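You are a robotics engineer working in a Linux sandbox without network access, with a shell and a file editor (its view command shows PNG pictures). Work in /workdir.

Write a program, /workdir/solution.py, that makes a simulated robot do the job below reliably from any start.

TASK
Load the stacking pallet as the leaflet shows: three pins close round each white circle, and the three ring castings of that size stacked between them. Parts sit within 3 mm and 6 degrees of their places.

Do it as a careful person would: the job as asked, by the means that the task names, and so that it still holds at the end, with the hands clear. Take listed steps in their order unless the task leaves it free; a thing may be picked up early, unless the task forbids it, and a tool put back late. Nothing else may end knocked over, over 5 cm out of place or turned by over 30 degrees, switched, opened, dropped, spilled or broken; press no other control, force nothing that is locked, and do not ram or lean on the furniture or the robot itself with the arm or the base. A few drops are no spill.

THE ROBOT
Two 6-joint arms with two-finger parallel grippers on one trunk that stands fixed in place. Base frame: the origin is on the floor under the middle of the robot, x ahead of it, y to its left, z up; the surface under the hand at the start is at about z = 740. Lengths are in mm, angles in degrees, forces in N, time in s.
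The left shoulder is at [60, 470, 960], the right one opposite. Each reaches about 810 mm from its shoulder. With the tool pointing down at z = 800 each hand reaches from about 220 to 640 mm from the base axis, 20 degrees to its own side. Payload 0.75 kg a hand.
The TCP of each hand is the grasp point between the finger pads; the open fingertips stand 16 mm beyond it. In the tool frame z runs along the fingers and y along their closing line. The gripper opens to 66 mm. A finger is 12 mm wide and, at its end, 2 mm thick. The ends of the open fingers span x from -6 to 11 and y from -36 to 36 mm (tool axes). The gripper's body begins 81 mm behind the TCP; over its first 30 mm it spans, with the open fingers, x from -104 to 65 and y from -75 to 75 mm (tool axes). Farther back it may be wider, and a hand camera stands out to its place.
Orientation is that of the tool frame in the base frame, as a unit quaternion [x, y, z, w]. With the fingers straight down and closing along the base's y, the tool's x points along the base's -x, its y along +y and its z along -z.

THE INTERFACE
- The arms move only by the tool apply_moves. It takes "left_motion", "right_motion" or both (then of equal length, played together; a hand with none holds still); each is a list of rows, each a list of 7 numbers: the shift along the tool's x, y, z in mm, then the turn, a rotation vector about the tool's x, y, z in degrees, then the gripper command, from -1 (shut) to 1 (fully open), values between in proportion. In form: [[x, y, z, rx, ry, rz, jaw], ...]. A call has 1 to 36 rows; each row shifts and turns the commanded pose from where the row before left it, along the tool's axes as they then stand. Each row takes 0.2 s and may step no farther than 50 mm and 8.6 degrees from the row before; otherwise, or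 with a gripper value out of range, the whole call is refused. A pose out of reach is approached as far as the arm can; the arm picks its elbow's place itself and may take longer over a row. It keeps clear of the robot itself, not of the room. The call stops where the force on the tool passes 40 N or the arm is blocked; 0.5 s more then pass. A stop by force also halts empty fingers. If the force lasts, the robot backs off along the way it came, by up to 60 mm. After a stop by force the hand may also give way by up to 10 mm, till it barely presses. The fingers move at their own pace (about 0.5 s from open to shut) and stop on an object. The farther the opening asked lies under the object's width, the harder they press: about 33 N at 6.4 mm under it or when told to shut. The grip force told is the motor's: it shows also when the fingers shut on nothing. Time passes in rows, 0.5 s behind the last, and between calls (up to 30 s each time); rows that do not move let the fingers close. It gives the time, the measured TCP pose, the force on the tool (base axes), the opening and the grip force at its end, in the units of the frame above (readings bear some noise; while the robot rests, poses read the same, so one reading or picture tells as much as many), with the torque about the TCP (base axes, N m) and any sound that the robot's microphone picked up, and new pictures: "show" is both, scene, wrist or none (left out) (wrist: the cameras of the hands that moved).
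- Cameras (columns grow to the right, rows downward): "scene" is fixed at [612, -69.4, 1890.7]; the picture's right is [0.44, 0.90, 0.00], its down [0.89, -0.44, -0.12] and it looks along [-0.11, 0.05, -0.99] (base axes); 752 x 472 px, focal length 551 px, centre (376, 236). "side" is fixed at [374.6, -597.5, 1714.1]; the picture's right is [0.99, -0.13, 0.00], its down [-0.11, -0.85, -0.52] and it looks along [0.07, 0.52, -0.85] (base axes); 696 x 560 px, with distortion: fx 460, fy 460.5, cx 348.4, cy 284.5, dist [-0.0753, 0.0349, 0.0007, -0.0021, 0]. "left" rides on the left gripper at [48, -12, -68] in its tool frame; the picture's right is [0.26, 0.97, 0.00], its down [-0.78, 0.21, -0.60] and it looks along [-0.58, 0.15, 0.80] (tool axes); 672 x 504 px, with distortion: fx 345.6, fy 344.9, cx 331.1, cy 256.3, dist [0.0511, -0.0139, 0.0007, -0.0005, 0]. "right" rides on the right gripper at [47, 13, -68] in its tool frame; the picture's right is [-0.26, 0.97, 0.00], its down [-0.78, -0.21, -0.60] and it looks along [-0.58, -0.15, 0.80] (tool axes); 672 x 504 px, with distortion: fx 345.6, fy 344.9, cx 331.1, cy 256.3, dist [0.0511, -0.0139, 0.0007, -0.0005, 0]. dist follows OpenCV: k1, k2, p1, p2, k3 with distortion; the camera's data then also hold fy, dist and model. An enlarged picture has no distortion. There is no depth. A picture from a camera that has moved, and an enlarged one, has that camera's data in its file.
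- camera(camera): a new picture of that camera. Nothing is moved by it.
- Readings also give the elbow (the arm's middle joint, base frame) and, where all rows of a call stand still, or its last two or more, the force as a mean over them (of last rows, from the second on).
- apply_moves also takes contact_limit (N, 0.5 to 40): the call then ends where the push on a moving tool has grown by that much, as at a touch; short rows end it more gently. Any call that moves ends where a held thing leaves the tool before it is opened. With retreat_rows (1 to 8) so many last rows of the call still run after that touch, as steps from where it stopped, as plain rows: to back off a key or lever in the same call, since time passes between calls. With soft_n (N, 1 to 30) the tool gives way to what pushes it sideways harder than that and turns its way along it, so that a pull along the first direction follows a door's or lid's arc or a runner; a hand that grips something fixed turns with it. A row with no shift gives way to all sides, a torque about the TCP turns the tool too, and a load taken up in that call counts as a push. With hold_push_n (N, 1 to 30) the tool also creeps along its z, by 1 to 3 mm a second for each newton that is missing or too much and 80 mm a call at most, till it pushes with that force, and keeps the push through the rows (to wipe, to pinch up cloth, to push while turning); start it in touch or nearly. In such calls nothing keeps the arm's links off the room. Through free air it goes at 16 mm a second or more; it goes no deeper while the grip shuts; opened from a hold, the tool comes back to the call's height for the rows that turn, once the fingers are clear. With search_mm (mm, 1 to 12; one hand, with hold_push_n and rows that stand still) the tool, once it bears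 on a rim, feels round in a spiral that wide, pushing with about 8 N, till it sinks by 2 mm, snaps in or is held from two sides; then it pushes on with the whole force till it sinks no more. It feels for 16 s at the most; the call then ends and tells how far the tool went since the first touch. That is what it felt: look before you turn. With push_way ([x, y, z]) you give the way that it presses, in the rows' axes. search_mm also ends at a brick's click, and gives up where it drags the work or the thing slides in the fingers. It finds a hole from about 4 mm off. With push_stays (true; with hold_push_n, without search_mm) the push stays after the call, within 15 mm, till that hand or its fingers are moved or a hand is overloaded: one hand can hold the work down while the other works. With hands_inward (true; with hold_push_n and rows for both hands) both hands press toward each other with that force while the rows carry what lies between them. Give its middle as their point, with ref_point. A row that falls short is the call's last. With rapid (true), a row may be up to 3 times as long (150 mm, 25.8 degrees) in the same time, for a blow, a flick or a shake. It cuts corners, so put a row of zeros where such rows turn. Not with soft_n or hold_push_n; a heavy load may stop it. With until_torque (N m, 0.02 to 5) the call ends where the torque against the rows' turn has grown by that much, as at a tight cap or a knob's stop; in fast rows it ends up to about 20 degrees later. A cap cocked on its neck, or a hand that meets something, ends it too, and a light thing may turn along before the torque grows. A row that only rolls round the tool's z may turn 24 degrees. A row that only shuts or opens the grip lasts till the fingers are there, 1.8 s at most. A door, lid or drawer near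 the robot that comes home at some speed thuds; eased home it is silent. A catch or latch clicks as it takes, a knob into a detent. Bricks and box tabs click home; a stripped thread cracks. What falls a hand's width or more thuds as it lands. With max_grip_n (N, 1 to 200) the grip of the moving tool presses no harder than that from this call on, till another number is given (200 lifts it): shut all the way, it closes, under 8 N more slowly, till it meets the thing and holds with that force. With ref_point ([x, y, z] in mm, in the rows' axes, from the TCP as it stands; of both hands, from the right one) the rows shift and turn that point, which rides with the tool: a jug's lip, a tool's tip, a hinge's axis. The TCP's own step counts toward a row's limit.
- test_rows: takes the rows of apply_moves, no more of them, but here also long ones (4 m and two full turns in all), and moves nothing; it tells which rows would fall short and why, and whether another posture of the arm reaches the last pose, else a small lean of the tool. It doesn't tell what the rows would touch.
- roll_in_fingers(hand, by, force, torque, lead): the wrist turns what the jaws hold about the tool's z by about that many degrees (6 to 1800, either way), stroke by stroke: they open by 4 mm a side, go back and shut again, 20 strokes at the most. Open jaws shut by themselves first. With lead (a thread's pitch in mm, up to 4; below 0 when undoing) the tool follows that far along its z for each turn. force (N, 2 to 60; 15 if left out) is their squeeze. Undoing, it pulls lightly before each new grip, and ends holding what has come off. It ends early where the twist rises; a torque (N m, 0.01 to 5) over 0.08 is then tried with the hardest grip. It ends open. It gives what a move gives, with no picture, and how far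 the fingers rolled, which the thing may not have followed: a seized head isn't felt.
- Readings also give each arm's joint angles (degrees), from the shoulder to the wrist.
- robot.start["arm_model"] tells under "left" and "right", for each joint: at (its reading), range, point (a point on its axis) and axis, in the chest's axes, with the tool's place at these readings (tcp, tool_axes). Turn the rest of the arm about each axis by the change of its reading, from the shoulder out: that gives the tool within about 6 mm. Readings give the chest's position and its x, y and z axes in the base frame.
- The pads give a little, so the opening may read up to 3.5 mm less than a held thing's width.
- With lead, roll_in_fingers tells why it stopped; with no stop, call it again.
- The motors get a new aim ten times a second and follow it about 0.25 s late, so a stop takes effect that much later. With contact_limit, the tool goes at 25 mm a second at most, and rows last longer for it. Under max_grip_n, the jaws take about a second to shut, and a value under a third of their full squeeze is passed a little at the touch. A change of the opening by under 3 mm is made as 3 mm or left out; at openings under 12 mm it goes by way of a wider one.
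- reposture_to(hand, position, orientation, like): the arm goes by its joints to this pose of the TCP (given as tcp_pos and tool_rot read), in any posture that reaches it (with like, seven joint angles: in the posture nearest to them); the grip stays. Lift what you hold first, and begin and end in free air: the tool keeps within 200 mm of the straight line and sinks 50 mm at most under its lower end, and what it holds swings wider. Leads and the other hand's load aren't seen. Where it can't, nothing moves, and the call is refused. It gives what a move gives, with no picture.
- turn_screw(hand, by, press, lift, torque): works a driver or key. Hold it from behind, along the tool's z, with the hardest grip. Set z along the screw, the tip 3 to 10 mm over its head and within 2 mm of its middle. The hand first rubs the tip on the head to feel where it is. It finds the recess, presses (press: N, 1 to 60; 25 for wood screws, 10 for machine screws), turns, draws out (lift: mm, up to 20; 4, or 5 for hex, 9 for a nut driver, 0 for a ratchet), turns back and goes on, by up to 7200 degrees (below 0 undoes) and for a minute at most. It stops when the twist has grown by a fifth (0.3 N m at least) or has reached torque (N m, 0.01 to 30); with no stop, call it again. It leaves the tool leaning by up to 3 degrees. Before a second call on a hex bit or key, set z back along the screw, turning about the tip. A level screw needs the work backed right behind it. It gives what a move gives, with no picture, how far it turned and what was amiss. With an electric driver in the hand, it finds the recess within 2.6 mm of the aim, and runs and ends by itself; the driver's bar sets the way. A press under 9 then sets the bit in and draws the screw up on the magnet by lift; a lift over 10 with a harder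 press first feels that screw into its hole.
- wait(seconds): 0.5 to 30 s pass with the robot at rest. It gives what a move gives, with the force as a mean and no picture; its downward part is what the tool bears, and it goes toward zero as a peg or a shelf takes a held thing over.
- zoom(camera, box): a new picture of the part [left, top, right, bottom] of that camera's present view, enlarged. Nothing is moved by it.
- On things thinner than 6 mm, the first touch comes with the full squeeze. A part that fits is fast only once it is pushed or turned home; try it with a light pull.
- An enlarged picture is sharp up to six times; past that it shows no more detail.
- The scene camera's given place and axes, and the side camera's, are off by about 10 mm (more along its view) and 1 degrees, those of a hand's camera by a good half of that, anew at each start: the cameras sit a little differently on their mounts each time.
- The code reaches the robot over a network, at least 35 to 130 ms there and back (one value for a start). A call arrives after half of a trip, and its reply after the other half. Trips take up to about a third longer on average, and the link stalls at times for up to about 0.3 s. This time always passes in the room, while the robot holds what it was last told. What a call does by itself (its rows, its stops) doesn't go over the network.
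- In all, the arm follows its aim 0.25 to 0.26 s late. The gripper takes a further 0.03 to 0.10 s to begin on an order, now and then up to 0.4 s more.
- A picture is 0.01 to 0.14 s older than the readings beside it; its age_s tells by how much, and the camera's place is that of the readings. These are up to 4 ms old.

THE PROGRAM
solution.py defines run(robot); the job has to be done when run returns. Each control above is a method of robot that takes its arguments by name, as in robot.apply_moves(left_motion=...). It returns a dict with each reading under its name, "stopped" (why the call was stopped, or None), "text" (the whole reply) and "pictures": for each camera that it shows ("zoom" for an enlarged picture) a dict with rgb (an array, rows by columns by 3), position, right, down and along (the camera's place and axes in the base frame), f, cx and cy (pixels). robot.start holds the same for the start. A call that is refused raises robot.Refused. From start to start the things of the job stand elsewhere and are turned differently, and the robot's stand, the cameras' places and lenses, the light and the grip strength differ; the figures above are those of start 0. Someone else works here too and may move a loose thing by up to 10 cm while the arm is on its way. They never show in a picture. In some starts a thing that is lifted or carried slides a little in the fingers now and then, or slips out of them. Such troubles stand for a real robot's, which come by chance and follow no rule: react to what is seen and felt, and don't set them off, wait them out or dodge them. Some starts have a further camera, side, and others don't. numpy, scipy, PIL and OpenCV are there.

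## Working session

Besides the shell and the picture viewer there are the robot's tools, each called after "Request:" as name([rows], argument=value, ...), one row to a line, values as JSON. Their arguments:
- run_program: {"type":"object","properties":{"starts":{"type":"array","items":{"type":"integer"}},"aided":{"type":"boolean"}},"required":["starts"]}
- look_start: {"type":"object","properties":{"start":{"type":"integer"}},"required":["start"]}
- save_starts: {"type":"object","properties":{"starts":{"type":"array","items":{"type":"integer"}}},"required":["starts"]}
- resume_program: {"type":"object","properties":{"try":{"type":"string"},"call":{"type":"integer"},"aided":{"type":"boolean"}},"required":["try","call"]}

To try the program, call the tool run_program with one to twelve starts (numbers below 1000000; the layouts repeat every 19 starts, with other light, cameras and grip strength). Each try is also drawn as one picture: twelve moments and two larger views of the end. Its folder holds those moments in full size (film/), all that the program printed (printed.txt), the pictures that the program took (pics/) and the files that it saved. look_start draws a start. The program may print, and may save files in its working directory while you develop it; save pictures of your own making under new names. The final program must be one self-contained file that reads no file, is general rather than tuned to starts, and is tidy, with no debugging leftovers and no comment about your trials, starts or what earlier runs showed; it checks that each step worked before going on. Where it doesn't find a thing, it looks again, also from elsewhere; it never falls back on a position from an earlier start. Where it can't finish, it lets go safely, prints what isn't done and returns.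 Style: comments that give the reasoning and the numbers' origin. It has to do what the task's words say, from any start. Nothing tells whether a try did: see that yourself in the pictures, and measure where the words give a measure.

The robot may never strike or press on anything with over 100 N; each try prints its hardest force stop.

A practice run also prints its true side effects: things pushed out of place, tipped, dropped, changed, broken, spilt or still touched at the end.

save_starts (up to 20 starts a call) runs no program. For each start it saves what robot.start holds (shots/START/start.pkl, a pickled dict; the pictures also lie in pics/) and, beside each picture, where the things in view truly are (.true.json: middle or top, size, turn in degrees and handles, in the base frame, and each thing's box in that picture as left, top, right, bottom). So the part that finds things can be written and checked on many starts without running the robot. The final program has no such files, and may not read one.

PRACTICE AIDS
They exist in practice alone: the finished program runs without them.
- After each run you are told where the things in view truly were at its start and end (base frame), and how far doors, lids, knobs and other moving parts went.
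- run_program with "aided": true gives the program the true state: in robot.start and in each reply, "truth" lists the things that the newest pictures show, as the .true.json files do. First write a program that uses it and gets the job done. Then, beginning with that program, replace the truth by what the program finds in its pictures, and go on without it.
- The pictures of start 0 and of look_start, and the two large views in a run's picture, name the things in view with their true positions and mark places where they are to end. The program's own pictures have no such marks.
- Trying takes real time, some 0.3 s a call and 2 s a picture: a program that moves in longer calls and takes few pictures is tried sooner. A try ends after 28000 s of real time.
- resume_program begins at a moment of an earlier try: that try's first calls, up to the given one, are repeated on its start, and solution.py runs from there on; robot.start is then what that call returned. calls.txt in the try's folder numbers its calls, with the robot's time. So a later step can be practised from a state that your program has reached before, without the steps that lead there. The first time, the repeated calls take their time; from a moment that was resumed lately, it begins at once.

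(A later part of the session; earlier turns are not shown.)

```bash
cd /workdir && cat arm.py plan.py
```

```text
# ----------------------------------------------------------------------------
# An arm: soft joints with friction, and readings that are a little off.
# ----------------------------------------------------------------------------

class Trouble(Exception):
    """A step did not work; the message says what was seen or felt. lost_at: where a pin was last, if one has gone."""

    def __init__(self, message, lost_at=None):
        super().__init__(message)
        self.lost_at = lost_at


MAX_OPENING = 66.0
EMPTY_OPENING = 5.0  # the thinnest thing held, a small ring's wall, reads about 10
PARK_RADIUS, PARK_Z = 220.0, 1040.0
SAFE_Z = PINS_TOP_Z + 27  # with room for a held pin to slide, or a fallen one to stand on its spigot, and for the readings' error


def tool_axes(heading, tilt):
    """Fingers down, leaning `tilt` toward `heading`; the closing line stays level, the camera trails."""
    return rot(Z * heading) @ rot(Y * (np.pi - tilt))


def tilt_of(tool):
    return np.arctan2(-tool[2, 0], -tool[2, 2])


def overview(point, heading, tilt):
    """A pose from which the hand's camera has some 70 mm round a point in view, clear of the fingers."""
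    return pose(tool_axes(heading, tilt), point) @ shift(-Z * 160)


class Arm:
    def __init__(self, robot, name):
        self.robot, self.name = robot, name
        model = robot.start["arm_model"][name]
        points = np.array(model["point"])
        self.shoulder = points[1] + robot.start["chest position"]
        self.outward = np.sign(self.shoulder[1])
        self.links = norm(np.diff([points[1], points[3], points[5], model["tcp"]], axis=0))
        self.hull = hull_of(hand_points(MAX_OPENING, -self.outward))
        self.take_readings(robot.start)
        # The shoulder's reading counts from the upper arm's main tube, not from the line to the elbow.
        self.shoulder_limit = np.radians(model["range"][1][1] - model["at"][1]) + self.joints(self.read)[1]

        self.jaw = MAX_OPENING
        self.part, self.hold = None, None  # the kind of part in the fingers, and the tool's pose in its frame
        self.leaflet = None
        self.eye = inv(Picture(robot.start["pictures"][name]).pose) @ self.read  # tool to camera

        # Rows are relative to the commanded pose, which isn't told, so it is tracked here.
        self.aim, self.in_step = None, False
        self.trim = np.zeros(6)  # what each joint's lead turned out to need beyond the expected
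        self.side = np.zeros(6)  # which way each joint last moved, -1 to 1

        # A Kalman filter learns from every picture how the true pose differs from the read one (see error_terms).
        sigma = np.r_[np.radians([2.5] * 6 + [1.5] * 4 + [2.0] * 3), np.diag(spread(1.0, 8.0)) ** 0.5,
                      np.diag(spread(0.7, 3.0)) ** 0.5, np.diag(spread(0.3, 1.0)) ** 0.5]
        self.error, self.error_covariance = np.zeros(len(sigma)), np.diag(sigma ** 2)
        self.last_seen = self.read

    def take_readings(self, reply):
        self.read = pose(Rotation.from_quat(reply[self.name + "_tool_rot"]).as_matrix(), reply[self.name + "_tcp_pos"])
        self.opening = reply[self.name + "_opening"]
        self.angles = reply[self.name + "_joint angles"]
        self.force = np.array(reply[self.name + "_contact_force"])  # DEV

    @property
    def load(self):
        return 0.0 if self.part is None else self.part.mass

    # -- Kinematics: waist, shoulder, elbow, and a wrist whose three axes meet.

    def joints(self, T):
        """The joint angles for a pose, or for an array of poses."""
        upper, fore, hand = self.links
        w = T[..., :3, 3] - T[..., :3, 2] * hand - self.shoulder
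        d = np.minimum(norm(w), upper + fore - 0.01)
        line = np.arctan2(norm(w[..., :2]), w[..., 2])
        a = line - np.arccos((upper ** 2 + d * d - fore ** 2) / (2 * upper * d))
        b = line + np.arccos((fore ** 2 + d * d - upper ** 2) / (2 * fore * d))
        waist = np.arctan2(w[..., 1], w[..., 0])
        side = np.stack([-np.sin(waist), np.cos(waist), 0 * waist], -1)
        along = np.stack([np.sin(b) * np.cos(waist), np.sin(b) * np.sin(waist), np.cos(b)], -1)
        R = np.stack([np.cross(side, along), side, along], -2) @ T[..., :3, :3]
        return np.stack([waist, a, b - a, np.arctan2(R[..., 1, 2], R[..., 0, 2]), np.arccos(np.clip(R[..., 2, 2], -1, 1)),
                         np.arctan2(R[..., 2, 1], -R[..., 2, 0])], -1)

    def chain(self, q):
        """The tool's pose, and the turn and shift (base axes, at the TCP) that each joint gives it."""
        T, axes, points = shift(self.shoulder), [], []
        for angle, axis, length in zip(q, (Z, Y, Y, Z, Y, Z), (0, *self.links[:2], 0, 0, self.links[2])):
            axes.append(T[:3, :3] @ axis)
            points.append(T[:3, 3])
            T = T @ pose(rot(axis * angle), 0) @ shift(Z * length)
        return T, np.vstack([np.transpose(axes), np.cross(axes, T[:3, 3] - np.array(points)).T])

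    def strain(self, T):
        """0 for an easy pose, 1 at the end of what the arm moves well in, 1.4 at the end of what it can do."""
        _, shoulder, elbow, forearm, wrist, hand = np.degrees(self.joints(T)).T
        return np.max([0 * elbow, (55 - elbow) / 30, 1 + (shoulder - np.degrees(self.shoulder_limit) + 4) / 10,
                       (elbow - 135) / 15, (40 - wrist) / 22, (wrist - 105) / 15, (abs(forearm) - 60) / 55,
                       (abs(hand) - 100) / 45, (300 - norm((T[..., :3, 3] - self.shoulder)[..., :2]).T) / 80], axis=0).T

    # -- Read and true poses

    def error_terms(self, T):
        """What may part the true pose from the read one, as columns of turn and shift at the TCP.

        An offset of each joint; the give of the pitch joints under the arm's weight and under a load;
        the place of the arm's base; that of the tool on the wrist; and a local remainder.
        """
        q = self.joints(T)
        J = self.chain(q)[1]
        upper, fore, hand = np.sin(q[1]), np.sin(q[1] + q[2]), np.hypot(T[0, 2], T[1, 2])
        weight = J[:, [1, 1, 2, 4]] * [upper, fore, fore, hand]
        load = J[:, [1, 2, 4]] * [upper + fore, fore, hand] * self.load / 2
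        return np.hstack([J, weight, load, adjoint(shift(self.shoulder - T[:3, 3])), adjoint(pose(T[:3, :3], 0)), np.eye(6)])

    def to_true(self, T):
        e = self.error_terms(T) @ self.error
        return pose(rot(e[:3]) @ T[:3, :3], T[:3, 3] + e[3:])

    def to_read(self, T):
        guess = T
        for _ in range(3):
            e = self.error_terms(guess) @ self.error
            guess = pose(rot(-e[:3]) @ T[:3, :3], T[:3, 3] - e[3:])
        return guess

    @property
    def tool(self):
        return self.to_true(self.read)

    @property
    def camera(self):
        return self.tool @ inv(self.eye)

    def doubt(self, part):
        """How unsure the camera's pose is, as the covariance of the part's pose in its own frame."""
        # The remainder drifts as the arm moves: about 1 mm and 0.3 degrees over a hand's width.
        moved = difference(self.last_seen, self.read)
        way = min(norm(moved[3:]) / 100 + norm(moved[:3]) / 0.5, 3.0)
        self.error_covariance[-6:, -6:] += spread(0.3, 1.0) * (way + 0.02)
        self.last_seen = self.read
        H = self.error_terms(self.read)
        return carried(inv(part) @ shift(self.tool[:3, 3]), H @ self.error_covariance @ H.T)

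    def learn(self, part, fit, part_doubt=0.0):
        """Take in that the part, whose pose is known to within part_doubt, was seen at fit.pose."""
        seen, expected = part @ inv(fit.pose) @ self.eye, self.tool
        surprise = np.r_[rotvec(seen[:3, :3] @ expected[:3, :3].T), seen[:3, 3] - expected[:3, 3]]
        # The readings' own steps are 0.1 degrees and 0.1 mm.
        noise = carried(shift(-expected[:3, 3]) @ part, fit.covariance + part_doubt) + spread(0.1, 0.15)
        H, P = self.error_terms(self.read), self.error_covariance
        gain = P @ H.T @ np.linalg.inv(H @ P @ H.T + noise)
        self.error, self.error_covariance = self.error + gain @ surprise, P - gain @ H @ P

    def bearing(self, point):
        return np.arctan2(*(point - self.shoulder)[1::-1])

    def look(self):
        pic = Picture(self.robot.camera(camera=self.name)["pictures"][self.name])
        # The pads give, so round a part the fingers stand a little wider than they read.
        hide_fingers(pic, self.eye, self.opening + 2 * (self.part is not None))
        return pic

    # -- Moving

    def lead(self, q):
        """By how much the command must differ from the joints' place, for weight and for friction (measured).

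        The friction is taken at three quarters of its size: falling short is soon mended, overshooting swings on.
        """
        upper, fore, hand = np.sin(q[1]), np.sin(q[1] + q[2]), np.sin(q[1] + q[2] + q[4])
        own = np.array([0, 0.5 + 1.1 * upper, 0.55 * fore, 0, 0, 0])
        extra = np.array([0, 0.64 * (upper + fore) + 0.42 * hand, 0.74 * fore + 0.5 * hand, 0, 3.0 * hand, 0])
        friction = np.array([0.22, 0.33 + 0.33 * abs(upper), 0.27, 0.08, 0.0, 0.1])
        return np.radians(friction * self.side - own - extra * self.load) + self.trim

    def send(self, rows):
        """Play rows; False if the call was cut short."""
        command = 2 * self.jaw / MAX_OPENING - 1
        for k in range(0, len(rows), 36):
            motion = [[*map(float, row), command] for row in rows[k:k + 36]]
            reply = self.robot.apply_moves(**{self.name + "_motion": motion})
            self.take_readings(reply)
            self.reply = reply  # DEV
            if reply["stopped"] or "short" in reply["text"]:  # DEV
                print("CUT", self.name, reply["stopped"], [l for l in reply["text"].split("\n") if "short" in l], self.opening, self.read[:3, 3])  # DEV
            if self.part is not None and self.opening < EMPTY_OPENING:
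                lost, self.part, self.aim, self.in_step = self.part, None, None, False
                raise Trouble("the %s slipped out of the %s hand" % (lost.name, self.name), self.tool[:3, 3] if lost is PIN else None)
            if reply["stopped"] or "short" in reply["text"]:
                return False
        return True

    def take_command(self):
        """Give an absolute command, a little above where the tool is; after it the commanded pose is known."""
        q = self.joints(shift(Z * 3) @ self.read)
        self.trim = np.zeros(6)
        self.aim = self.chain(q + self.lead(q))[0]
        try:
            self.take_readings(self.robot.reposture_to(hand=self.name, position=self.aim[:3, 3].tolist(), like=list(self.angles),
                                                       orientation=Rotation.from_matrix(self.aim[:3, :3]).as_quat().tolist()))
        except self.robot.Refused as e:
            print("REFUSED", e)  # DEV
            # The estimate will do until the next travel.
            return
        self.in_step = True
        self.retrim()

    def retrim(self):
        q = self.joints(self.read)
        self.trim = self.trim + wrap(self.joints(self.aim) - q) - self.lead(q)

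    def follow(self, path, free=True):
        """Lead the tool through these read poses, one a row.

        free: nothing is touched at the end, so what is missing there belongs to the next move's lead.
        """
        before = self.joints(self.read)
        if self.aim is None:
            # After a stop the command is set back to about where the tool is.
            self.aim = self.chain(before + self.lead(before))[0]
        rows = []
        for T in path:
            q = self.joints(T)
            self.side = np.clip(self.side + wrap(q - before) / np.radians(0.15), -1, 1)
            before, aim = q, self.chain(q + self.lead(q))[0]
            whole = difference(self.aim, aim)
            for left in range(int(max(norm(whole[3:]) / 49, np.degrees(norm(whole[:3])) / 8.3)) + 1, 0, -1):
                # Tiny rows drift; in whole tenths the robot plays exactly what is tracked here.
                step = difference(self.aim, aim) / left
                rows.append(np.round(np.r_[step[3:], np.degrees(step[:3])], 1))
                self.aim = self.aim @ pose(rot(np.radians(rows[-1][3:])), rows[-1][:3])
        whole = self.send(rows + [np.zeros(6)])
        if not whole:
            self.aim, self.in_step = None, False
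            raise Trouble("the %s arm was stopped on its way" % self.name)
        if free:
            self.retrim()

    def line(self, T, speed=15.0, free=True):
        """Straight to a true pose, at about `speed` mm a row, easing out so that the joints don't coast on."""
        start, goal = self.read, self.to_read(T)
        step = difference(start, goal)
        n = int(max(norm(step[3:]), norm(step[:3]) * 300) / speed * 1.3) + 1
        self.follow([start @ twist(step * np.sin(np.pi / 2 * k / n)) for k in range(1, n + 1)], free)

    def offset(self, T, point):
        """How far a point of the tool is from where it would be at T (base axes)."""
        return apply(self.tool, point) - apply(T, point)

    def settle(self, T, point, within, speed, tries=4):
        """Go to a true pose in free air and correct until the point is `within` mm of its place across."""
        for _ in range(tries):
            self.line(T, speed)
            d = self.offset(T, point)
            if norm(d[:2]) < within and abs(d[2]) < 3 and norm(difference(self.tool, T)[:3]) < np.radians(1.2):
                break

    def touch_down(self, T):
        """Lower the tool to a true pose, and on until it rests on something: trailing by 5 mm, it presses with about 2 N."""
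        for depth in (6, 10, 14, 18):
            self.line(shift(-Z * depth) @ T, 4, free=False)
            print("  touch", depth, self.offset(T, GRIP_POINT))  # DEV
            if self.offset(T, GRIP_POINT)[2] + depth > 5:
                break

    def grip(self, opening):
        self.jaw = opening
        self.send([np.zeros(6)])

    def outer_points(self, T):
        """The corners of the hand and of what it holds, for a pose or an array of poses."""
        points = self.hull if self.part is None else np.vstack([self.hull, apply(inv(self.hold), self.part.hull)])
        return points @ T[..., :3, :3].swapaxes(-1, -2) + T[..., None, :3, 3]

    def lowest(self, T):
        return self.outer_points(T)[:, 2].min()

    def into_leaflet(self, T):
        """How far the hand would have to draw back to keep 20 mm from the leaflet."""
        if self.leaflet is None:
            return np.zeros(T.shape[:-2])
        x, y, z = np.moveaxis(apply(inv(self.leaflet), self.outer_points(T)), -1, 0)
        return np.max(x + 20 - z / np.tan(LEAFLET_SLOPE) - 3 * np.maximum(abs(y) - LEAFLET_HALF - 20, 0), axis=-1, initial=0)

    def raised(self, T):
        return shift(Z * max(SAFE_Z - self.lowest(T), 0)) @ T

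    def backed(self, T):
        """Leaning 30 degrees at most and drawn back along the fingers to above the pins: the camera has the place in view."""
        T = T @ pose(rot(Y * (tilt_of(T) - np.clip(tilt_of(T), -np.pi / 6, np.pi / 6))), 0)
        return T @ shift(Z * max(SAFE_Z - self.lowest(T), 0) / T[2, 2])

    def travel(self, T):
        """To a true pose: straight up to above the pins, over by the joints, and straight down."""
        if not self.in_step:
            if self.lowest(self.tool) < SAFE_Z - 10:
                self.line(self.raised(self.tool))
            self.take_command()
        corners = [self.read] + [self.to_read(U) for U in (self.raised(self.tool), self.raised(T), T)]
        floor = min(self.lowest(corners[1]), self.lowest(corners[2]))
        path = []
        for leg, (A, B) in enumerate(zip(corners, corners[1:])):
            a, b, step = self.joints(A), self.joints(B), difference(A, B)
            rows = max(norm(step[3:]) / 30, np.degrees(np.abs(b - a).max()) / 5)
            n = int(rows * 1.3) + 2 if rows > 0.05 else 0
            for share in (1 - np.cos(np.pi * np.arange(1, n + 1) / max(n, 1))) / 2:
                if leg == 1:
                    U = self.chain(a + (b - a) * share)[0]
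                    U = shift(Z * max(floor - self.lowest(U), 0)) @ U
                    path.append(shift(-X * min(self.into_leaflet(U), norm(step[3:]) * min(share, 1 - share))) @ U)
                else:
                    path.append(A @ twist(step * share))
        if path:
            self.follow(path)

    def park(self):
        """Folded and swung 60 degrees outward: clear of the other arm, and of the scene camera's view of the mat."""
        bearing = self.outward * 60
        place = self.shoulder * [1, 1, 0] + around(PARK_RADIUS, bearing) + Z * PARK_Z
        if norm(self.read[:3, 3] - place) > 30:
            self.travel(self.to_true(pose(tool_axes(np.radians(bearing), 0), place)))


# ----------------------------------------------------------------------------
# Planning: which arm, leaning how far and which way, has room and reach.
# ----------------------------------------------------------------------------

PICK_GAP = 19.0  # the fingers stand this much wider than what they are to take
LYING_GAP = 11.0  # a pin that lies may be close to a wall
RELEASE_GAP = 8.0  # they open by this much to let go; there is little room between the pins
TILTS = np.radians(np.r_[0:24:6, 24:49:3])  # at 52 degrees the hand's camera would be as low as the fingertips
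FINGER_CORNER = np.array([8.8, 0.0, 16.0])  # the lowest corner of leaning fingers (tool frame)


def pin_hold(tilt, depth):
    """The tool's pose in a pin's frame, with the pads' middle this far below the top."""
    R = tool_axes(0, tilt)
    return pose(R, [0, 0, -depth] - R @ GRIP_POINT)


class Part:
    """A pin (size None) or a ring (size 0 to 2).

    holds: the ways to hold it while it is upright, each as the tool's pose in its frame and a cost (see best_stance).
    """

    def __init__(self, name, size, radius, height):
        self.name, self.size, self.radius, self.height = name, size, radius, height
        self.bore = 0.0 if size is None else BORE_R[size]
        self.mass = 7.2e-6 * np.pi * (radius ** 2 - self.bore ** 2) * height  # kg, of iron
        rim = around(radius, np.arange(16) * 22.5)
        self.hull = np.vstack([rim, rim - Z * height])
        # Convex pieces that cover the part with a millimetre to spare, and leave a ring's bore open.
        self.pieces = [self.hull * [1.15, 1.15, 1]] if size is None else [
            np.vstack([around(r, [a, a + 20]) - Z * z for r in (self.bore - 1, radius + 1.5) for z in (0, height)]) for a in range(0, 360, 20)]
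        self.holds = []
        for tilt in TILTS:
            R, cost = tool_axes(0, tilt), 1.5 * (1 - np.cos(tilt))  # other things alike, an upright hand is better
            if size is None:
                # On the straight part of the shank; the deeper hold leaves more of it should the pin slide.
                self.holds += [(pin_hold(tilt, 26), cost), (pin_hold(tilt, 20), cost + 0.7)]
                continue
            # By the wall, the fingertips level with the underside. A leaning finger crosses the bore on a
            # slant, so it goes in ahead of the middle; leaning too far, it no longer lies flat on the wall.
            if height * np.tan(tilt + 0.2) < self.bore:
                for side in (1, -1):
                    corner = [8 * np.tan(tilt) - 5 * np.cos(2 * tilt), side * (radius + self.bore) / 2, 0.5 - height]
                    self.holds.append((pose(R, corner - R @ FINGER_CORNER), cost))
            # Across the outside, if the fingers open that far: this reaches farthest, the more so with the very tips.
            if 2 * radius < MAX_OPENING - 5 and tilt > np.radians(25):
                self.holds += [(pose(R, [x, 0, 0.5 - height] - R @ FINGER_CORNER), cost + extra) for x, extra in ((-1, 1), (-10, 4))]

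    def by_wall(self, hold):
        return self.bore > 0 and abs(hold[1, 3]) > self.bore / 2

    def opening(self, hold, gap=0.0):
        """The fingers' opening round the part, held so, with this gap."""
        return min((self.radius - self.bore if self.by_wall(hold) else 2 * self.radius) + gap, MAX_OPENING)


PIN = Part("pin", None, PIN_R, PIN_LENGTH)
RINGS = [Part(name + " ring", size, RING_R[size], RING_H) for size, name in enumerate(("large", "medium", "small"))]

# A pin that lies is taken from above, so at about 90 degrees to its axis, with the hand's camera over its spigot
# (angles above 0) or over its top. The nearer to its top and to 45 degrees, the easier it is to stand it up.
LYING_HOLDS = [(pin_hold(np.radians(side * angle), depth), 0.0) for side in (1, -1)
               for depth, angles in ((20, range(42, 133, 6)), (33, range(54, 133, 12)), (46, range(54, 133, 12))) for angle in angles]


def box_points(xs, ys, zs, step=7.0):
    lines = [np.linspace(a, b, int(abs(b - a) / step) + 2) for a, b in (xs, ys, zs)]
    grid = np.stack(np.meshgrid(*lines, indexing="ij"), -1)
    shell = np.ones(grid.shape[:3], bool)
    shell[1:-1, 1:-1, 1:-1] = False
    return grid[shell]


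@lru_cache(maxsize=None)
def hand_points(opening, camera_side):
    """Points on the gripper's surface (tool frame): fingers, their carriages, rail, housing and camera."""
    parts = [box_points((-35, 40), (-75, 75), (-111, -75)), box_points((-104, -35), (-30, 30), (-150, -81), 10.0),
             box_points((38, 68), (-2 * camera_side, 27 * camera_side), (-111, -61), 5.0)]
    for side in (1, -1):
        parts.append(box_points((-27, 33), (side * opening / 2, side * (opening / 2 + 28)), (-81, -50)))
        for z in np.arange(16, -50, -3.0):
            a, b, d, c = finger_shape(opening, side, [z])
            parts += [np.linspace(p, q, int(norm(q - p) / 3) + 1, endpoint=False) for p, q in ((a, b), (b, c), (c, d), (d, a))]
    return np.vstack(parts)


class Ground:
    """Maps (1 mm cells) of the height that the hand must stay above, with all things grown by each margin."""
    MARGINS = (1.5, 3.5, 9.0)
    CORNER, SHAPE = np.array([100, -760]), (850, 1520)

    def __init__(self, slabs, pins, rings):
        """slabs: corners of flat tops. pins: middles of tops. rings: (part, middle of the top)."""
        maps = []
        for margin in self.MARGINS:
            heights = np.full(self.SHAPE, TABLE_Z, np.float32)
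            things = [(corners[0, 2], corners, 0, 0) for corners in slabs]
            things += [(p[2] + margin - 2, p, PIN_R + margin, -1) for p in pins]
            things += [(p[2], p, (part.radius + part.bore) / 2, part.radius - part.bore + 2 * margin)
                       for part, p in rings]
            for top, place, radius, width in sorted(things, key=lambda thing: thing[0]):
                cells = np.round((place[..., :2] - self.CORNER)[..., ::-1] * 16).astype(np.int32)
                if radius:
                    cv2.circle(heights, cells.tolist(), round(radius * 16), float(top), round(width), shift=4)
                else:
                    cv2.fillConvexPoly(heights, cells, float(top), shift=4)
                    cv2.polylines(heights, [cells], True, float(top), round(2 * margin), shift=4)
            maps.append(heights)
        self.heights = np.stack(maps, -1)

    def is_free(self, xy, radius):
        cells = np.round(xy + np.vstack([around(r, np.arange(0, 360, 10)) for r in np.arange(radius, 0, -8)])[:, :2] - self.CORNER).astype(int)
        return self.heights[cells[:, 0], cells[:, 1], -1].max() <= TABLE_Z

    def shortfall(self, tools, points):
        """For each tool pose (they differ in heading only) and each margin, by how much the hand is too low."""
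        i, j = np.maximum(tools[0, :2, 3] - self.CORNER - 200, 0).astype(int)
        points = points[apply(tools[0], points)[:, 2] < self.heights[i:i + 400:4, j:j + 400:4, -1].max()]
        at = points @ tools[:, :3, :3].transpose(0, 2, 1) + tools[:, None, :3, 3]
        cells = np.clip(np.round(at[..., :2] - self.CORNER).astype(int), 0, np.subtract(self.SHAPE, 1))
        return np.max(self.heights[cells[..., 0], cells[..., 1]] - at[..., 2:], axis=1, initial=0)


Stance = namedtuple("Stance", "cost place drop")

TURNS = np.radians(np.arange(-120, 121, 4))  # of the hand's heading from the arm's
TURN_POSES = np.array([flat_pose(0, 0, 0, turn) for turn in TURNS])


def best_stance(arm, ground, hold, place, openings, may_drop, most_strain, setbacks):
    """How the arm best has a part, held so, at this place: its pose, or its point if it may be turned about the vertical.

    may_drop: how far above the place the hand may have to stop for want of room.
    setbacks: how often this step has gone wrong; each time other arms, places, leans and headings are favoured.
    """
    turns, places = np.zeros(1), place[None]
    if place.ndim == 1:
        turns, places = TURNS, flat_pose(*place, arm.bearing(place)) @ TURN_POSES
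    tools = places @ hold
    radial = tools[len(tools) // 2]
    strain = np.max([arm.strain(tools @ inv(radial) @ arm.to_read(T)) for T in (radial, arm.raised(radial), arm.backed(radial))], axis=0)
    easy = np.flatnonzero(strain < most_strain)
    easy = easy[arm.into_leaflet(tools[easy]) == 0]
    if len(easy) == 0:
        return Stance(np.inf, None, 0.0)
    low = ground.shortfall(tools[easy], np.vstack([hand_points(opening, -arm.outward) for opening in openings]))
    drop = np.minimum(low[:, 1], may_drop)
    low = np.clip(low - drop[:, None], 0, 10)
    # Counted alike: an arm at half its strain, a margin of 3.5 mm not kept, and a fall of 4 mm.
    cost = 4 * strain[easy] ** 2 + low @ [0, 0.1, 0.04] + drop / 4 + 0.1 * turns[easy] ** 2
    cost += min(setbacks, 3) * 0.3 * (1 + np.sin(2.4 * setbacks + arm.outward + places[0, 1, 3] / 40 + 5 * tilt_of(hold) + 3 * turns[easy]))
    cost[low[:, 0] > 0] = np.inf
    best = cost.argmin()
    return Stance(cost[best], places[easy[best]], drop[best])
```

```bash
cd /workdir && sed -n 1,400p job.py
```

```text
# ----------------------------------------------------------------------------
# The bench: what stands where, kept up to date from pictures.
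# ----------------------------------------------------------------------------

# A place where a part is or is to be. Its kind, and what `at` then holds:
#   "block", "pallet": the hole's number      "free": the middle of the top (a ring, or a pin on its spigot)
#   "stack": circle and level                 "lying": the middle of a pin's top, its heading and its lean
Site = namedtuple("Site", "kind at")

HOLE_SITES = [Site("pallet", k) for k in range(len(HOLES))] + [Site("block", k) for k in range(len(BLOCK_HOLES))]

# The leaflet's order: the pins round circles 1, 2 and 3, then the large, medium and small rings.
STEPS = [(PIN, site) for site in HOLE_SITES[:9]]
STEPS += [(ring, Site("stack", (ring.size, level))) for ring in RINGS for level in range(3)]

PIN_MIDDLE = -Z * PIN_LENGTH / 2


def yaw_of(T):
    return np.arctan2(T[1, 0], T[0, 0])


def lying_site(middle, heading, lean=np.pi / 2):
    return Site("lying", (*(middle - apply(leaning(heading, lean), PIN_MIDDLE)), heading, lean))


class Bench:
    def __init__(self, robot, arms):
        self.robot, self.arms = robot, arms
        self.pallet = self.block = None
        self.mounts = {}  # the fixed cameras' poses in the pallet's frame
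        self.things = [(PIN, site) for site in HOLE_SITES if site.kind == "block"]  # (part, site) of all that isn't in a hand
        self.lost = []  # where the pins that aren't accounted for were last

    def place_of(self, site):
        """The middle of the top of a part at this site."""
        if site.kind == "block":
            return apply(self.block, BLOCK_HOLES[site.at] + Z * PIN_ABOVE)
        if site.kind == "pallet":
            return apply(self.pallet, HOLES[site.at] + Z * PIN_ABOVE)
        if site.kind == "stack":
            return apply(self.pallet, CIRCLES[site.at[0]] + Z * RING_H * (site.at[1] + 1))
        return np.array(site.at[:3])

    def pose_of(self, site):
        return shift(self.place_of(site)) @ (leaning(*site.at[3:]) if site.kind == "lying" else np.eye(4))

    def empty_holes(self):
        return [site for site in HOLE_SITES if (PIN, site) not in self.things]

    def floor(self, point):
        """The height of the mat, the pallet, the block or a ring under this point."""
        tops = [T[2, 3] for T, box in ((self.pallet, PALLET_BOX), (self.block, BLOCK_BOX)) if box_gap(apply(inv(T), point)[:2], box) == 0]
        tops += [self.place_of(site)[2] for part, site in self.things
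                 if part is not PIN and part.bore < norm((point - self.place_of(site))[:2]) < part.radius]
        return max(tops, default=TABLE_Z)

    def ground(self, without=None):
        pins, rings = [], []
        for part, site in self.things:
            if site == without:
                continue
            if site.kind == "lying":
                pins += list(apply(self.pose_of(site), np.outer(np.arange(4, PIN_LENGTH, 7), -Z)) + Z * PIN_R)
            elif part is PIN:
                pins.append(self.place_of(site))
            else:
                rings.append((part, self.place_of(site)))
        clamps = [apply(self.pallet, corners_of([[60, y - 16], [106, y + 16]]) + Z * 14) for y in (-143, 154)]
        robot_plate = corners_of([[0, -800], [185, 800]]) + Z * (TABLE_Z + 80)
        return Ground([apply(self.pallet, corners_of(PALLET_BOX)), apply(self.block, corners_of(BLOCK_BOX)), robot_plate, *clamps], pins, rings)

    def set_block(self, T):
        """The block looks the same every quarter turn; its holes keep their numbers by the nearest of these."""
        yaw = yaw_of(T)
        if self.block is not None:
            yaw = yaw_of(self.block) + wrap(4 * (yaw - yaw_of(self.block))) / 4
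        self.block = flat_pose(*T[:2, 3], TABLE_Z + BLOCK_H, yaw)

    def lose(self, site, message):
        """Strike off the pin at this site; the Trouble returned sets off the search for it."""
        self.things.remove((PIN, site))
        return Trouble(message, apply(self.pose_of(site), PIN_MIDDLE))

    def clear_for(self, arm):
        for other in self.arms:
            if other is not arm:
                other.park()

    def hide_things(self, pic, camera, but=None, nearer=False):
        """A copy of the picture without what the parts cover, save the one at this site (nearer: only pins before it)."""
        pic = pic.copy()
        reach = norm(self.place_of(but)[:2] - camera[:2, 3]) if nearer else np.inf
        for part, site in self.things:
            if site != but and not (nearer and part is not PIN) and norm(self.place_of(site)[:2] - camera[:2, 3]) - 2 * PIN_R < reach:
                for piece in part.pieces:
                    pic.hide(apply(inv(camera) @ self.pose_of(site), piece * [1, 1, PIN_ABOVE / PIN_LENGTH if site in HOLE_SITES else 1]))
        return pic

    # -- From afar

    def zoom(self, name, pic, camera, point, half):
        """An enlarged picture that shows `half` mm round a point; None if that is out of view."""
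        p = apply(inv(camera), point)
        uv, w = pic.project(p), half * pic.f[0] / p[2]
        if not pic.visible(uv, -w / 2):
            return None
        box = np.r_[np.maximum(uv - w, 0), np.minimum(uv + w, pic.size)].astype(int).tolist()
        return Picture(self.robot.zoom(camera=name, box=box)["pictures"]["zoom"])

    def fixed_camera(self, name, pic):
        """A fixed camera's true pose, from the pallet's holes and circles in an enlarged picture."""
        near = None if name in self.mounts or self.pallet is None else self.zoom(name, pic, pic.pose, self.pallet[:3, 3], 210)
        if near is not None:
            prior = inv(near.pose) @ self.pallet
            T = match_holes(near, prior, spread(2, 20), HOLES)
            if T is not None:
                fit = fit_pallet(near, T, prior, carried(inv(prior), spread(1.5, 25)), HOLES)
                print("  camera", name, fit.hits, round(fit.share, 2))  # DEV
                if fit.hits > 100:
                    self.mounts[name] = inv(fit.pose)
        return self.pallet @ self.mounts[name] if name in self.mounts else pic.pose

    def fixed_views(self):
        """The fixed cameras' names, pictures and poses, with both arms out of the way."""
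        for name in ("scene", "side"):
            if name in self.robot.start["pictures"]:
                self.clear_for(None)
                pic = Picture(self.robot.camera(camera=name)["pictures"][name])
                note("far", None, pic, camera=self.fixed_camera(name, pic), P=self.pallet)  # DEV
                yield name, pic, self.fixed_camera(name, pic)

    def far_views(self):
        """Pictures of the table, each with its camera's pose; the later ones are for what the first one misses."""
        for _, pic, camera in self.fixed_views():
            yield pic, camera
        for arm in self.arms:
            self.clear_for(arm)
            for bearing in -arm.outward * np.array([0, 25, 50]):
                place = arm.shoulder * [1, 1, 0] + around(420, bearing) + Z * (TABLE_Z + 300)
                arm.travel(pose(tool_axes(np.radians(bearing), 0.6), place))
                yield arm.look(), arm.camera

    def locate_pallet(self):
        for pic, camera in self.far_views():
            self.pallet = find_pallet(pic, camera)
            if self.pallet is not None:
                return
        raise Trouble("the pallet is not to be seen")

    def survey(self):
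        """Find the block and the loose rings anew, looking on until all are accounted for."""
        others = [(part, site) for part, site in self.things if part is PIN or site.kind == "stack"]
        stacked = [part.size for part, _ in others if part is not PIN]
        rings, block_seen = [], False
        for pic, camera in self.far_views():
            if self.arms[0].leaflet is None:
                self.arms[0].leaflet = self.arms[1].leaflet = find_leaflet(pic, camera)
            if not block_seen:
                block, score = find_block(pic, camera, [450, 0], 450, self.pallet)
                block_seen = score > 0.6
                if block_seen:
                    self.set_block(block)
            rings += [(size, p) for size, p in find_rings(pic, camera) if all(norm(p - q) > 50 for _, q in rings)]
            print("  survey", round(score, 2), [(size, *p[:2].round().tolist()) for size, p in rings])  # DEV
            if block_seen and np.bincount(stacked + [size for size, _ in rings], minlength=3).min() >= 3:
                break
        if self.block is None:
            raise Trouble("the block with the pins is not to be seen")
        self.things = others + [(RINGS[size], Site("free", (*p[:2], TABLE_Z + RING_H))) for size, p in rings]

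    # -- By the hands' cameras

    def calibrate(self, arm, anchor):
        """Find the hand's camera by the fingers, and the arm's errors by the pallet.

        anchor: first move the pallet, known to some 20 mm from afar, to where this arm finds it.
        """
        self.clear_for(arm)
        for circle, up, tilt in ((1 - arm.outward, 150, 0.3), (1, 200, 0.45), (1 - arm.outward, 110, 0.5)):
            centre = CIRCLES[int(circle)]
            place = apply(self.pallet, centre)
            heading = arm.bearing(place)
            arm.travel(pose(tool_axes(heading, tilt), place + Z * up - rot(Z * heading) @ X * 60))
            pic = Picture(self.robot.camera(camera=arm.name)["pictures"][arm.name])
            fingers = find_fingers(pic, arm.opening, arm.eye)
            if fingers.share < 0.6:
                continue
            arm.eye = fingers.pose
            hide_fingers(pic, arm.eye, arm.opening)
            prior, doubt = inv(arm.camera) @ self.pallet, spread(3, 25)
            T = match_holes(pic, prior, doubt, HOLES)
            fit = None if T is None else fit_pallet(pic, T, prior, doubt, HOLES)
            print("first", arm.name, round(fingers.share, 2), fit and (fit.hits, round(fit.share, 2)))  # DEV
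            note("first", arm, pic, P=self.pallet)  # DEV
            if fit is not None and fit.share > 0.6 and fit.hits > 120:
                if anchor:
                    self.pallet = shift((apply(arm.camera @ fit.pose, centre) - place) * [1, 1, 0]) @ self.pallet
                arm.doubt(self.pallet)
                arm.learn(self.pallet, fit)
                return
        raise Trouble("the %s hand's camera does not find its fingers and the pallet" % arm.name)

    def near_views(self, point, turns):
        """Pictures of a place by the hand that gets there most easily, turned so far from the arm's heading; each with its arm."""
        for turn in np.radians(turns):
            views = [(arm, overview(point, arm.bearing(point) + turn, tilt)) for arm in self.arms for tilt in (0.15, 0.35, 0.55)]
            strains = [arm.strain(arm.to_read(T)) + arm.into_leaflet(T) for arm, T in views]
            if min(strains) < 1.3:
                arm, T = views[np.argmin(strains)]
                self.clear_for(arm)
                arm.jaw = MAX_OPENING
                arm.travel(T)
                pic = arm.look()
                self.see_holder(arm, pic, point)
                yield arm, pic

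    def see_held(self, arm, pic):
        """Measure how the part sits in the fingers."""
        fit = find_held_pin(pic, arm.eye, arm.hold) if arm.part is PIN else find_held_ring(pic, arm.eye, arm.part.size, arm.hold)
        d = difference(arm.eye @ inv(arm.hold), fit.pose)  # DEV
        print("  held", fit.hits, round(fit.share, 2), np.degrees(d[:2]), d[3:], "SLID" * int(norm(d[3:]) > 4))  # DEV
        note("held", arm, pic, hold=arm.hold, part=arm.part.name, fit=fit.pose, truth=TRUTH[0])  # DEV
        if fit.share > 0.6:
            arm.hold = inv(fit.pose) @ arm.eye

    def see_pallet(self, arm, pic):
        """Correct the arm's pose by the pallet; False if that isn't seen."""
        pic = self.hide_things(pic, arm.camera)
        for piece in arm.part.pieces if arm.part is not None else []:
            pic.hide(apply(arm.eye @ inv(arm.hold), piece))
        holes = HOLES[[site.at for site in self.empty_holes() if site.kind == "pallet"]]
        prior, doubt = inv(arm.camera) @ self.pallet, 4 * arm.doubt(self.pallet)
        T = match_holes(pic, prior, doubt, holes)
        fit = fit_pallet(pic, prior if T is None else T, prior, doubt, holes, (14, 7, 3, 2) if T is None else (6, 3, 2))
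        seen = fit.share > 0.55 and fit.hits > 25
        before = arm.tool  # DEV
        if seen:
            arm.learn(self.pallet, fit)
        d = difference(before, arm.tool)  # DEV
        print("  pallet", T is not None, fit.hits, round(fit.share, 2), np.degrees(d[:3]), d[3:])  # DEV
        note("pallet", arm, pic, P=self.pallet, hold=arm.hold, part=arm.part and arm.part.name, free=np.packbits(pic.free), prior=prior, doubt=doubt, holes=holes)  # DEV
        return seen

    def see_block(self, arm, pic, search):
        """Correct the block's pose and the arm's by the block's edges; with `search` also if it has been moved."""
        pic = self.hide_things(pic, arm.camera)
        top = corners_of(PALLET_BOX)
        pic.hide(apply(inv(arm.camera) @ self.pallet, np.vstack([top, top - Z * PALLET_H])), 8)
        loose = spread(np.array([0.05, 0.05, 2 if search else 0.3]), np.array([5, 5, 0.2]) if search else np.array([0.5, 0.5, 0.2]))
        guess = self.block
        for _ in range(1 + search):
            prior = inv(arm.camera) @ guess
            fit = fit_block(pic, prior, prior, 4 * arm.doubt(guess) + loose, (24, 12, 5, 2.5) if search else (10, 5, 2.5))
            note("block", arm, pic, B=guess)  # DEV
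            print("  block", fit.hits, round(fit.share, 2), end=" ")  # DEV
            if fit.share > 0.75 and fit.hits > (35 if search else 15):
                arm.learn(guess, fit, loose)
                old = self.block  # DEV
                self.set_block(arm.camera @ fit.pose)
                d = difference(old, self.block)  # DEV
                print(np.degrees(d[2:3]), d[3:5])  # DEV
                return True
            guess = find_block(pic, arm.camera, self.block[:3, 3], 40, self.pallet)[0]
        return False

    def see_holder(self, arm, pic, point):
        """Correct the arm's pose by the pallet and the block, where they are near this point."""
        if box_gap(apply(inv(self.pallet), point)[:2], PALLET_BOX) < 60:
            self.see_pallet(arm, pic)
        if box_gap(apply(inv(self.block), point)[:2], BLOCK_BOX) < 30:
            self.see_block(arm, pic, True)

    def see_pin(self, arm, pic, site):
        """Whether a pin is seen standing in this hole, within 3 mm and 5 degrees."""
        prior = inv(arm.camera) @ self.pose_of(site)
        pic = self.hide_things(pic, arm.camera, site, nearer=True)
        fit = fit_pin(pic, prior, prior, spread(np.array([1, 1, 0.1]), np.array([1, 1, 3])), (8, 5, 2.5), False)
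        d = difference(prior, fit.pose)
        print("  pin", fit.hits, round(fit.share, 2), np.degrees(d[:2]), d[3:])  # DEV
        note("pin", arm, pic, place=self.place_of(site))  # DEV
        return fit.share > 0.5 and norm(d[3:5]) < 3 and abs(d[5]) < 4.5 and norm(d[:2]) < np.radians(5)

    def see_ring(self, arm, pic, part, site, search):
        """Find a loose ring again, with `search` up to 150 mm from its site; returns its new site, or None."""
        pic = self.hide_things(pic, arm.camera, site)
        place = self.pose_of(site)
        loose = spread(0.05, np.array([6, 6, 0.2]) if search else np.array([1, 1, 0.2]))
        doubt = 4 * arm.doubt(place) + loose
        guesses = [place]
        if search:
            guesses = ring_candidates(pic, arm.camera, *(np.arange(c - 190, c + 190, 2.0) for c in site.at[:2]), part.size) + guesses
        for guess in sorted(guesses, key=lambda guess: norm((guess - place)[:3, 3]) + 15 * (guess is place)):
            prior = inv(arm.camera) @ guess
            fit = fit_ring(pic, prior, part.size, prior, doubt, (16, 8, 4, 2.5))
            if fit.share > 0.6 and fit.hits > 30:
                arm.learn(guess, fit, loose)
                d = difference(place, arm.camera @ fit.pose)  # DEV
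                print("  ring", fit.hits, round(fit.share, 2), np.degrees(d[:2]), d[3:])  # DEV
                note("ring", arm, pic, size=part.size, place=(arm.camera @ fit.pose)[:3, 3])  # DEV
                return Site("free", (*(arm.camera @ fit.pose)[:2, 3], guess[2, 3]))
            print("  no ring", fit.hits, round(fit.share, 2))  # DEV
        note("noring", arm, pic, size=part.size, place=self.place_of(site))  # DEV
        return None

    def see_source(self, arm, part, site, search):
        """Find the part that is to be picked up; returns its site. search: it is not yet known to within 3 mm."""
        pic = arm.look()
        if site in HOLE_SITES:
            holder_seen = self.see_block(arm, pic, search) if site.kind == "block" else self.see_pallet(arm, pic)
            if search and not holder_seen:
                raise Trouble("the %s is not where it was" % site.kind)
            seen = site if search or self.see_pin(arm, pic, site) else None
        elif part is PIN:
            self.see_holder(arm, pic, self.place_of(site))
            seen = self.see_loose_pin(arm, pic, site, search)
        else:
            seen = self.see_ring(arm, pic, part, site, search)
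        if seen is None:
            message = "the %s is not where it was" % part.name
            raise self.lose(site, message) if part is PIN else Trouble(message)
        self.things[self.things.index((part, site))] = (part, seen)
        return seen

    def see_stacked(self, arm, pic, part, site):
        """Whether a ring is seen at this site between the pins, within 3 mm and 5 degrees."""
        prior = inv(arm.camera) @ self.pose_of(site)
        pic = self.hide_things(pic, arm.camera, site, nearer=True)
        fit = fit_ring(pic, prior, part.size, prior, spread(np.array([2, 2, 0.1]), 1.5), (8, 5, 3, 2), "anything")
        d = difference(prior, fit.pose)
        print("  placed", fit.hits, round(fit.share, 2), np.degrees(d[:2]), d[3:])  # DEV
        note("placed", arm, pic, part=part.name, place=self.place_of(site), P=self.pallet, free=np.packbits(pic.free))  # DEV
        return fit.share > 0.4 and norm(d[3:]) < 3 and norm(d[:2]) < np.radians(5)

    def see_placed(self, arm, part, site):
        """Whether the part is at its site on the pallet, as seen from where the hand is, or else from other sides."""
        pic = arm.look()
        self.see_pallet(arm, pic)
        views = chain([(arm, pic)], self.near_views(self.place_of(site), (0, 40)))
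        return any(self.see_pin(*view, site) if part is PIN else self.see_stacked(*view, part, site) for view in views)

    # -- Pins that have fallen: they end in a hole, standing on their spigot, or lying.

    def grounded(self, point, camera, height):
        """A picture tells a pin's distance only to 4 mm: slide its point along the line of sight to this height over the floor."""
        sight = point - camera[:3, 3]
        return point + sight * (self.floor(point) + height - point[2]) / sight[2]

    def standing_site(self, top, camera):
        sunk = self.grounded(top, camera, PIN_ABOVE)
        for site in self.empty_holes():
            if norm(self.place_of(site) - sunk) < 5 and top[2] < sunk[2] + SPIGOT_LENGTH / 2:
                return site
        return Site("free", tuple(self.grounded(top, camera, PIN_LENGTH)))

    def fallen_site(self, T, camera):
        middle, heading, lean = apply(T, PIN_MIDDLE), np.arctan2(T[1, 2], T[0, 2]), np.arccos(T[2, 2])
        # With an end on the lowest edge about, a ring's, it leans by 13 degrees at least.
        if abs(lean - np.pi / 2) < np.radians(9):
            return lying_site(self.grounded(middle, camera, PIN_R), heading)
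        end = apply(T, 2 * PIN_MIDDLE * (lean < np.pi / 2))
        return lying_site(middle + self.grounded(end, camera, SPIGOT_R) - end, heading, lean)

    def search_lying(self, pic, camera, site):
        """Fit a pin that lies about here, either way round: flat, or leaning if there is an edge under it."""
        middle, heading = apply(self.pose_of(site), PIN_MIDDLE), site.at[3]
        floors = [self.floor(middle + around(r, np.degrees(heading))) for r in range(-42, 43, 7)]
        fits = []
        for slope in np.radians([0, 22, -22, 45, -45] if max(floors) > min(floors) else [0]):
            z = min(floors) + SPIGOT_R + abs(np.sin(slope)) * PIN_LENGTH / 2 if slope else self.floor(middle) + PIN_R
            for lean in (np.pi / 2 + slope, -np.pi / 2 + slope):
                prior = inv(camera) @ self.pose_of(lying_site(np.r_[middle[:2], z], heading, lean))
                fit = search_pin(pic, prior, [5, 7 if slope else 0.7, 0.1], [4, 7, 6], True)
                print("    slope %.0f" % np.degrees(slope), fit.hits, round(fit.share, 2), "%.0f" % np.degrees(np.arccos((camera @ fit.pose)[2, 2])))  # DEV
                fits.append((fit.hits - 5 * bool(slope), fit))
        return max(fits, key=lambda fit: fit[0])[1]

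    def see_loose_pin(self, arm, pic, site, search):
        """Find a pin again that is in no hole; returns its new site, or None."""
        pic = self.hide_things(pic, arm.camera, site)
        prior = inv(arm.camera) @ self.pose_of(site)
        if site.kind == "free":
            fit = search_pin(pic, prior, [1, 1, 0.1], [5, 5, 2] if search else [2.5, 2.5, 2], False)
        elif search:
            fit = self.search_lying(pic, arm.camera, site)
        else:
            fit = search_pin(pic, prior, [2, 0.7 if site.at[4] == np.pi / 2 else 3, 0.1], [3, 3, 3], True)
        T = arm.camera @ fit.pose
        print("  loose", site.kind, fit.hits, round(fit.share, 2), T[:3, 3], T[:3, 3] - self.place_of(site), "lean %.0f" % np.degrees(np.arccos(T[2, 2])))  # DEV
        note("loose", arm, pic, site=tuple(site), fit=fit.pose, search=search, P=self.pallet, B=self.block, truth=TRUTH[0], free=np.packbits(pic.free))  # DEV
        if site.kind == "lying":
            return self.fallen_site(T, arm.camera) if fit.share > 0.55 and fit.hits > 25 else None
        top = self.grounded(T[:3, 3], arm.camera, PIN_LENGTH)
        return Site("free", tuple(top)) if fit.share > 0.66 and fit.hits > 20 and abs(top[2] - T[2, 3]) < 7 else None

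    def near_guesses(self, points):
        """From afar a standing pin is only a speck, so a hand's camera looks for it, some 70 mm round each point."""
        for point in points:
```

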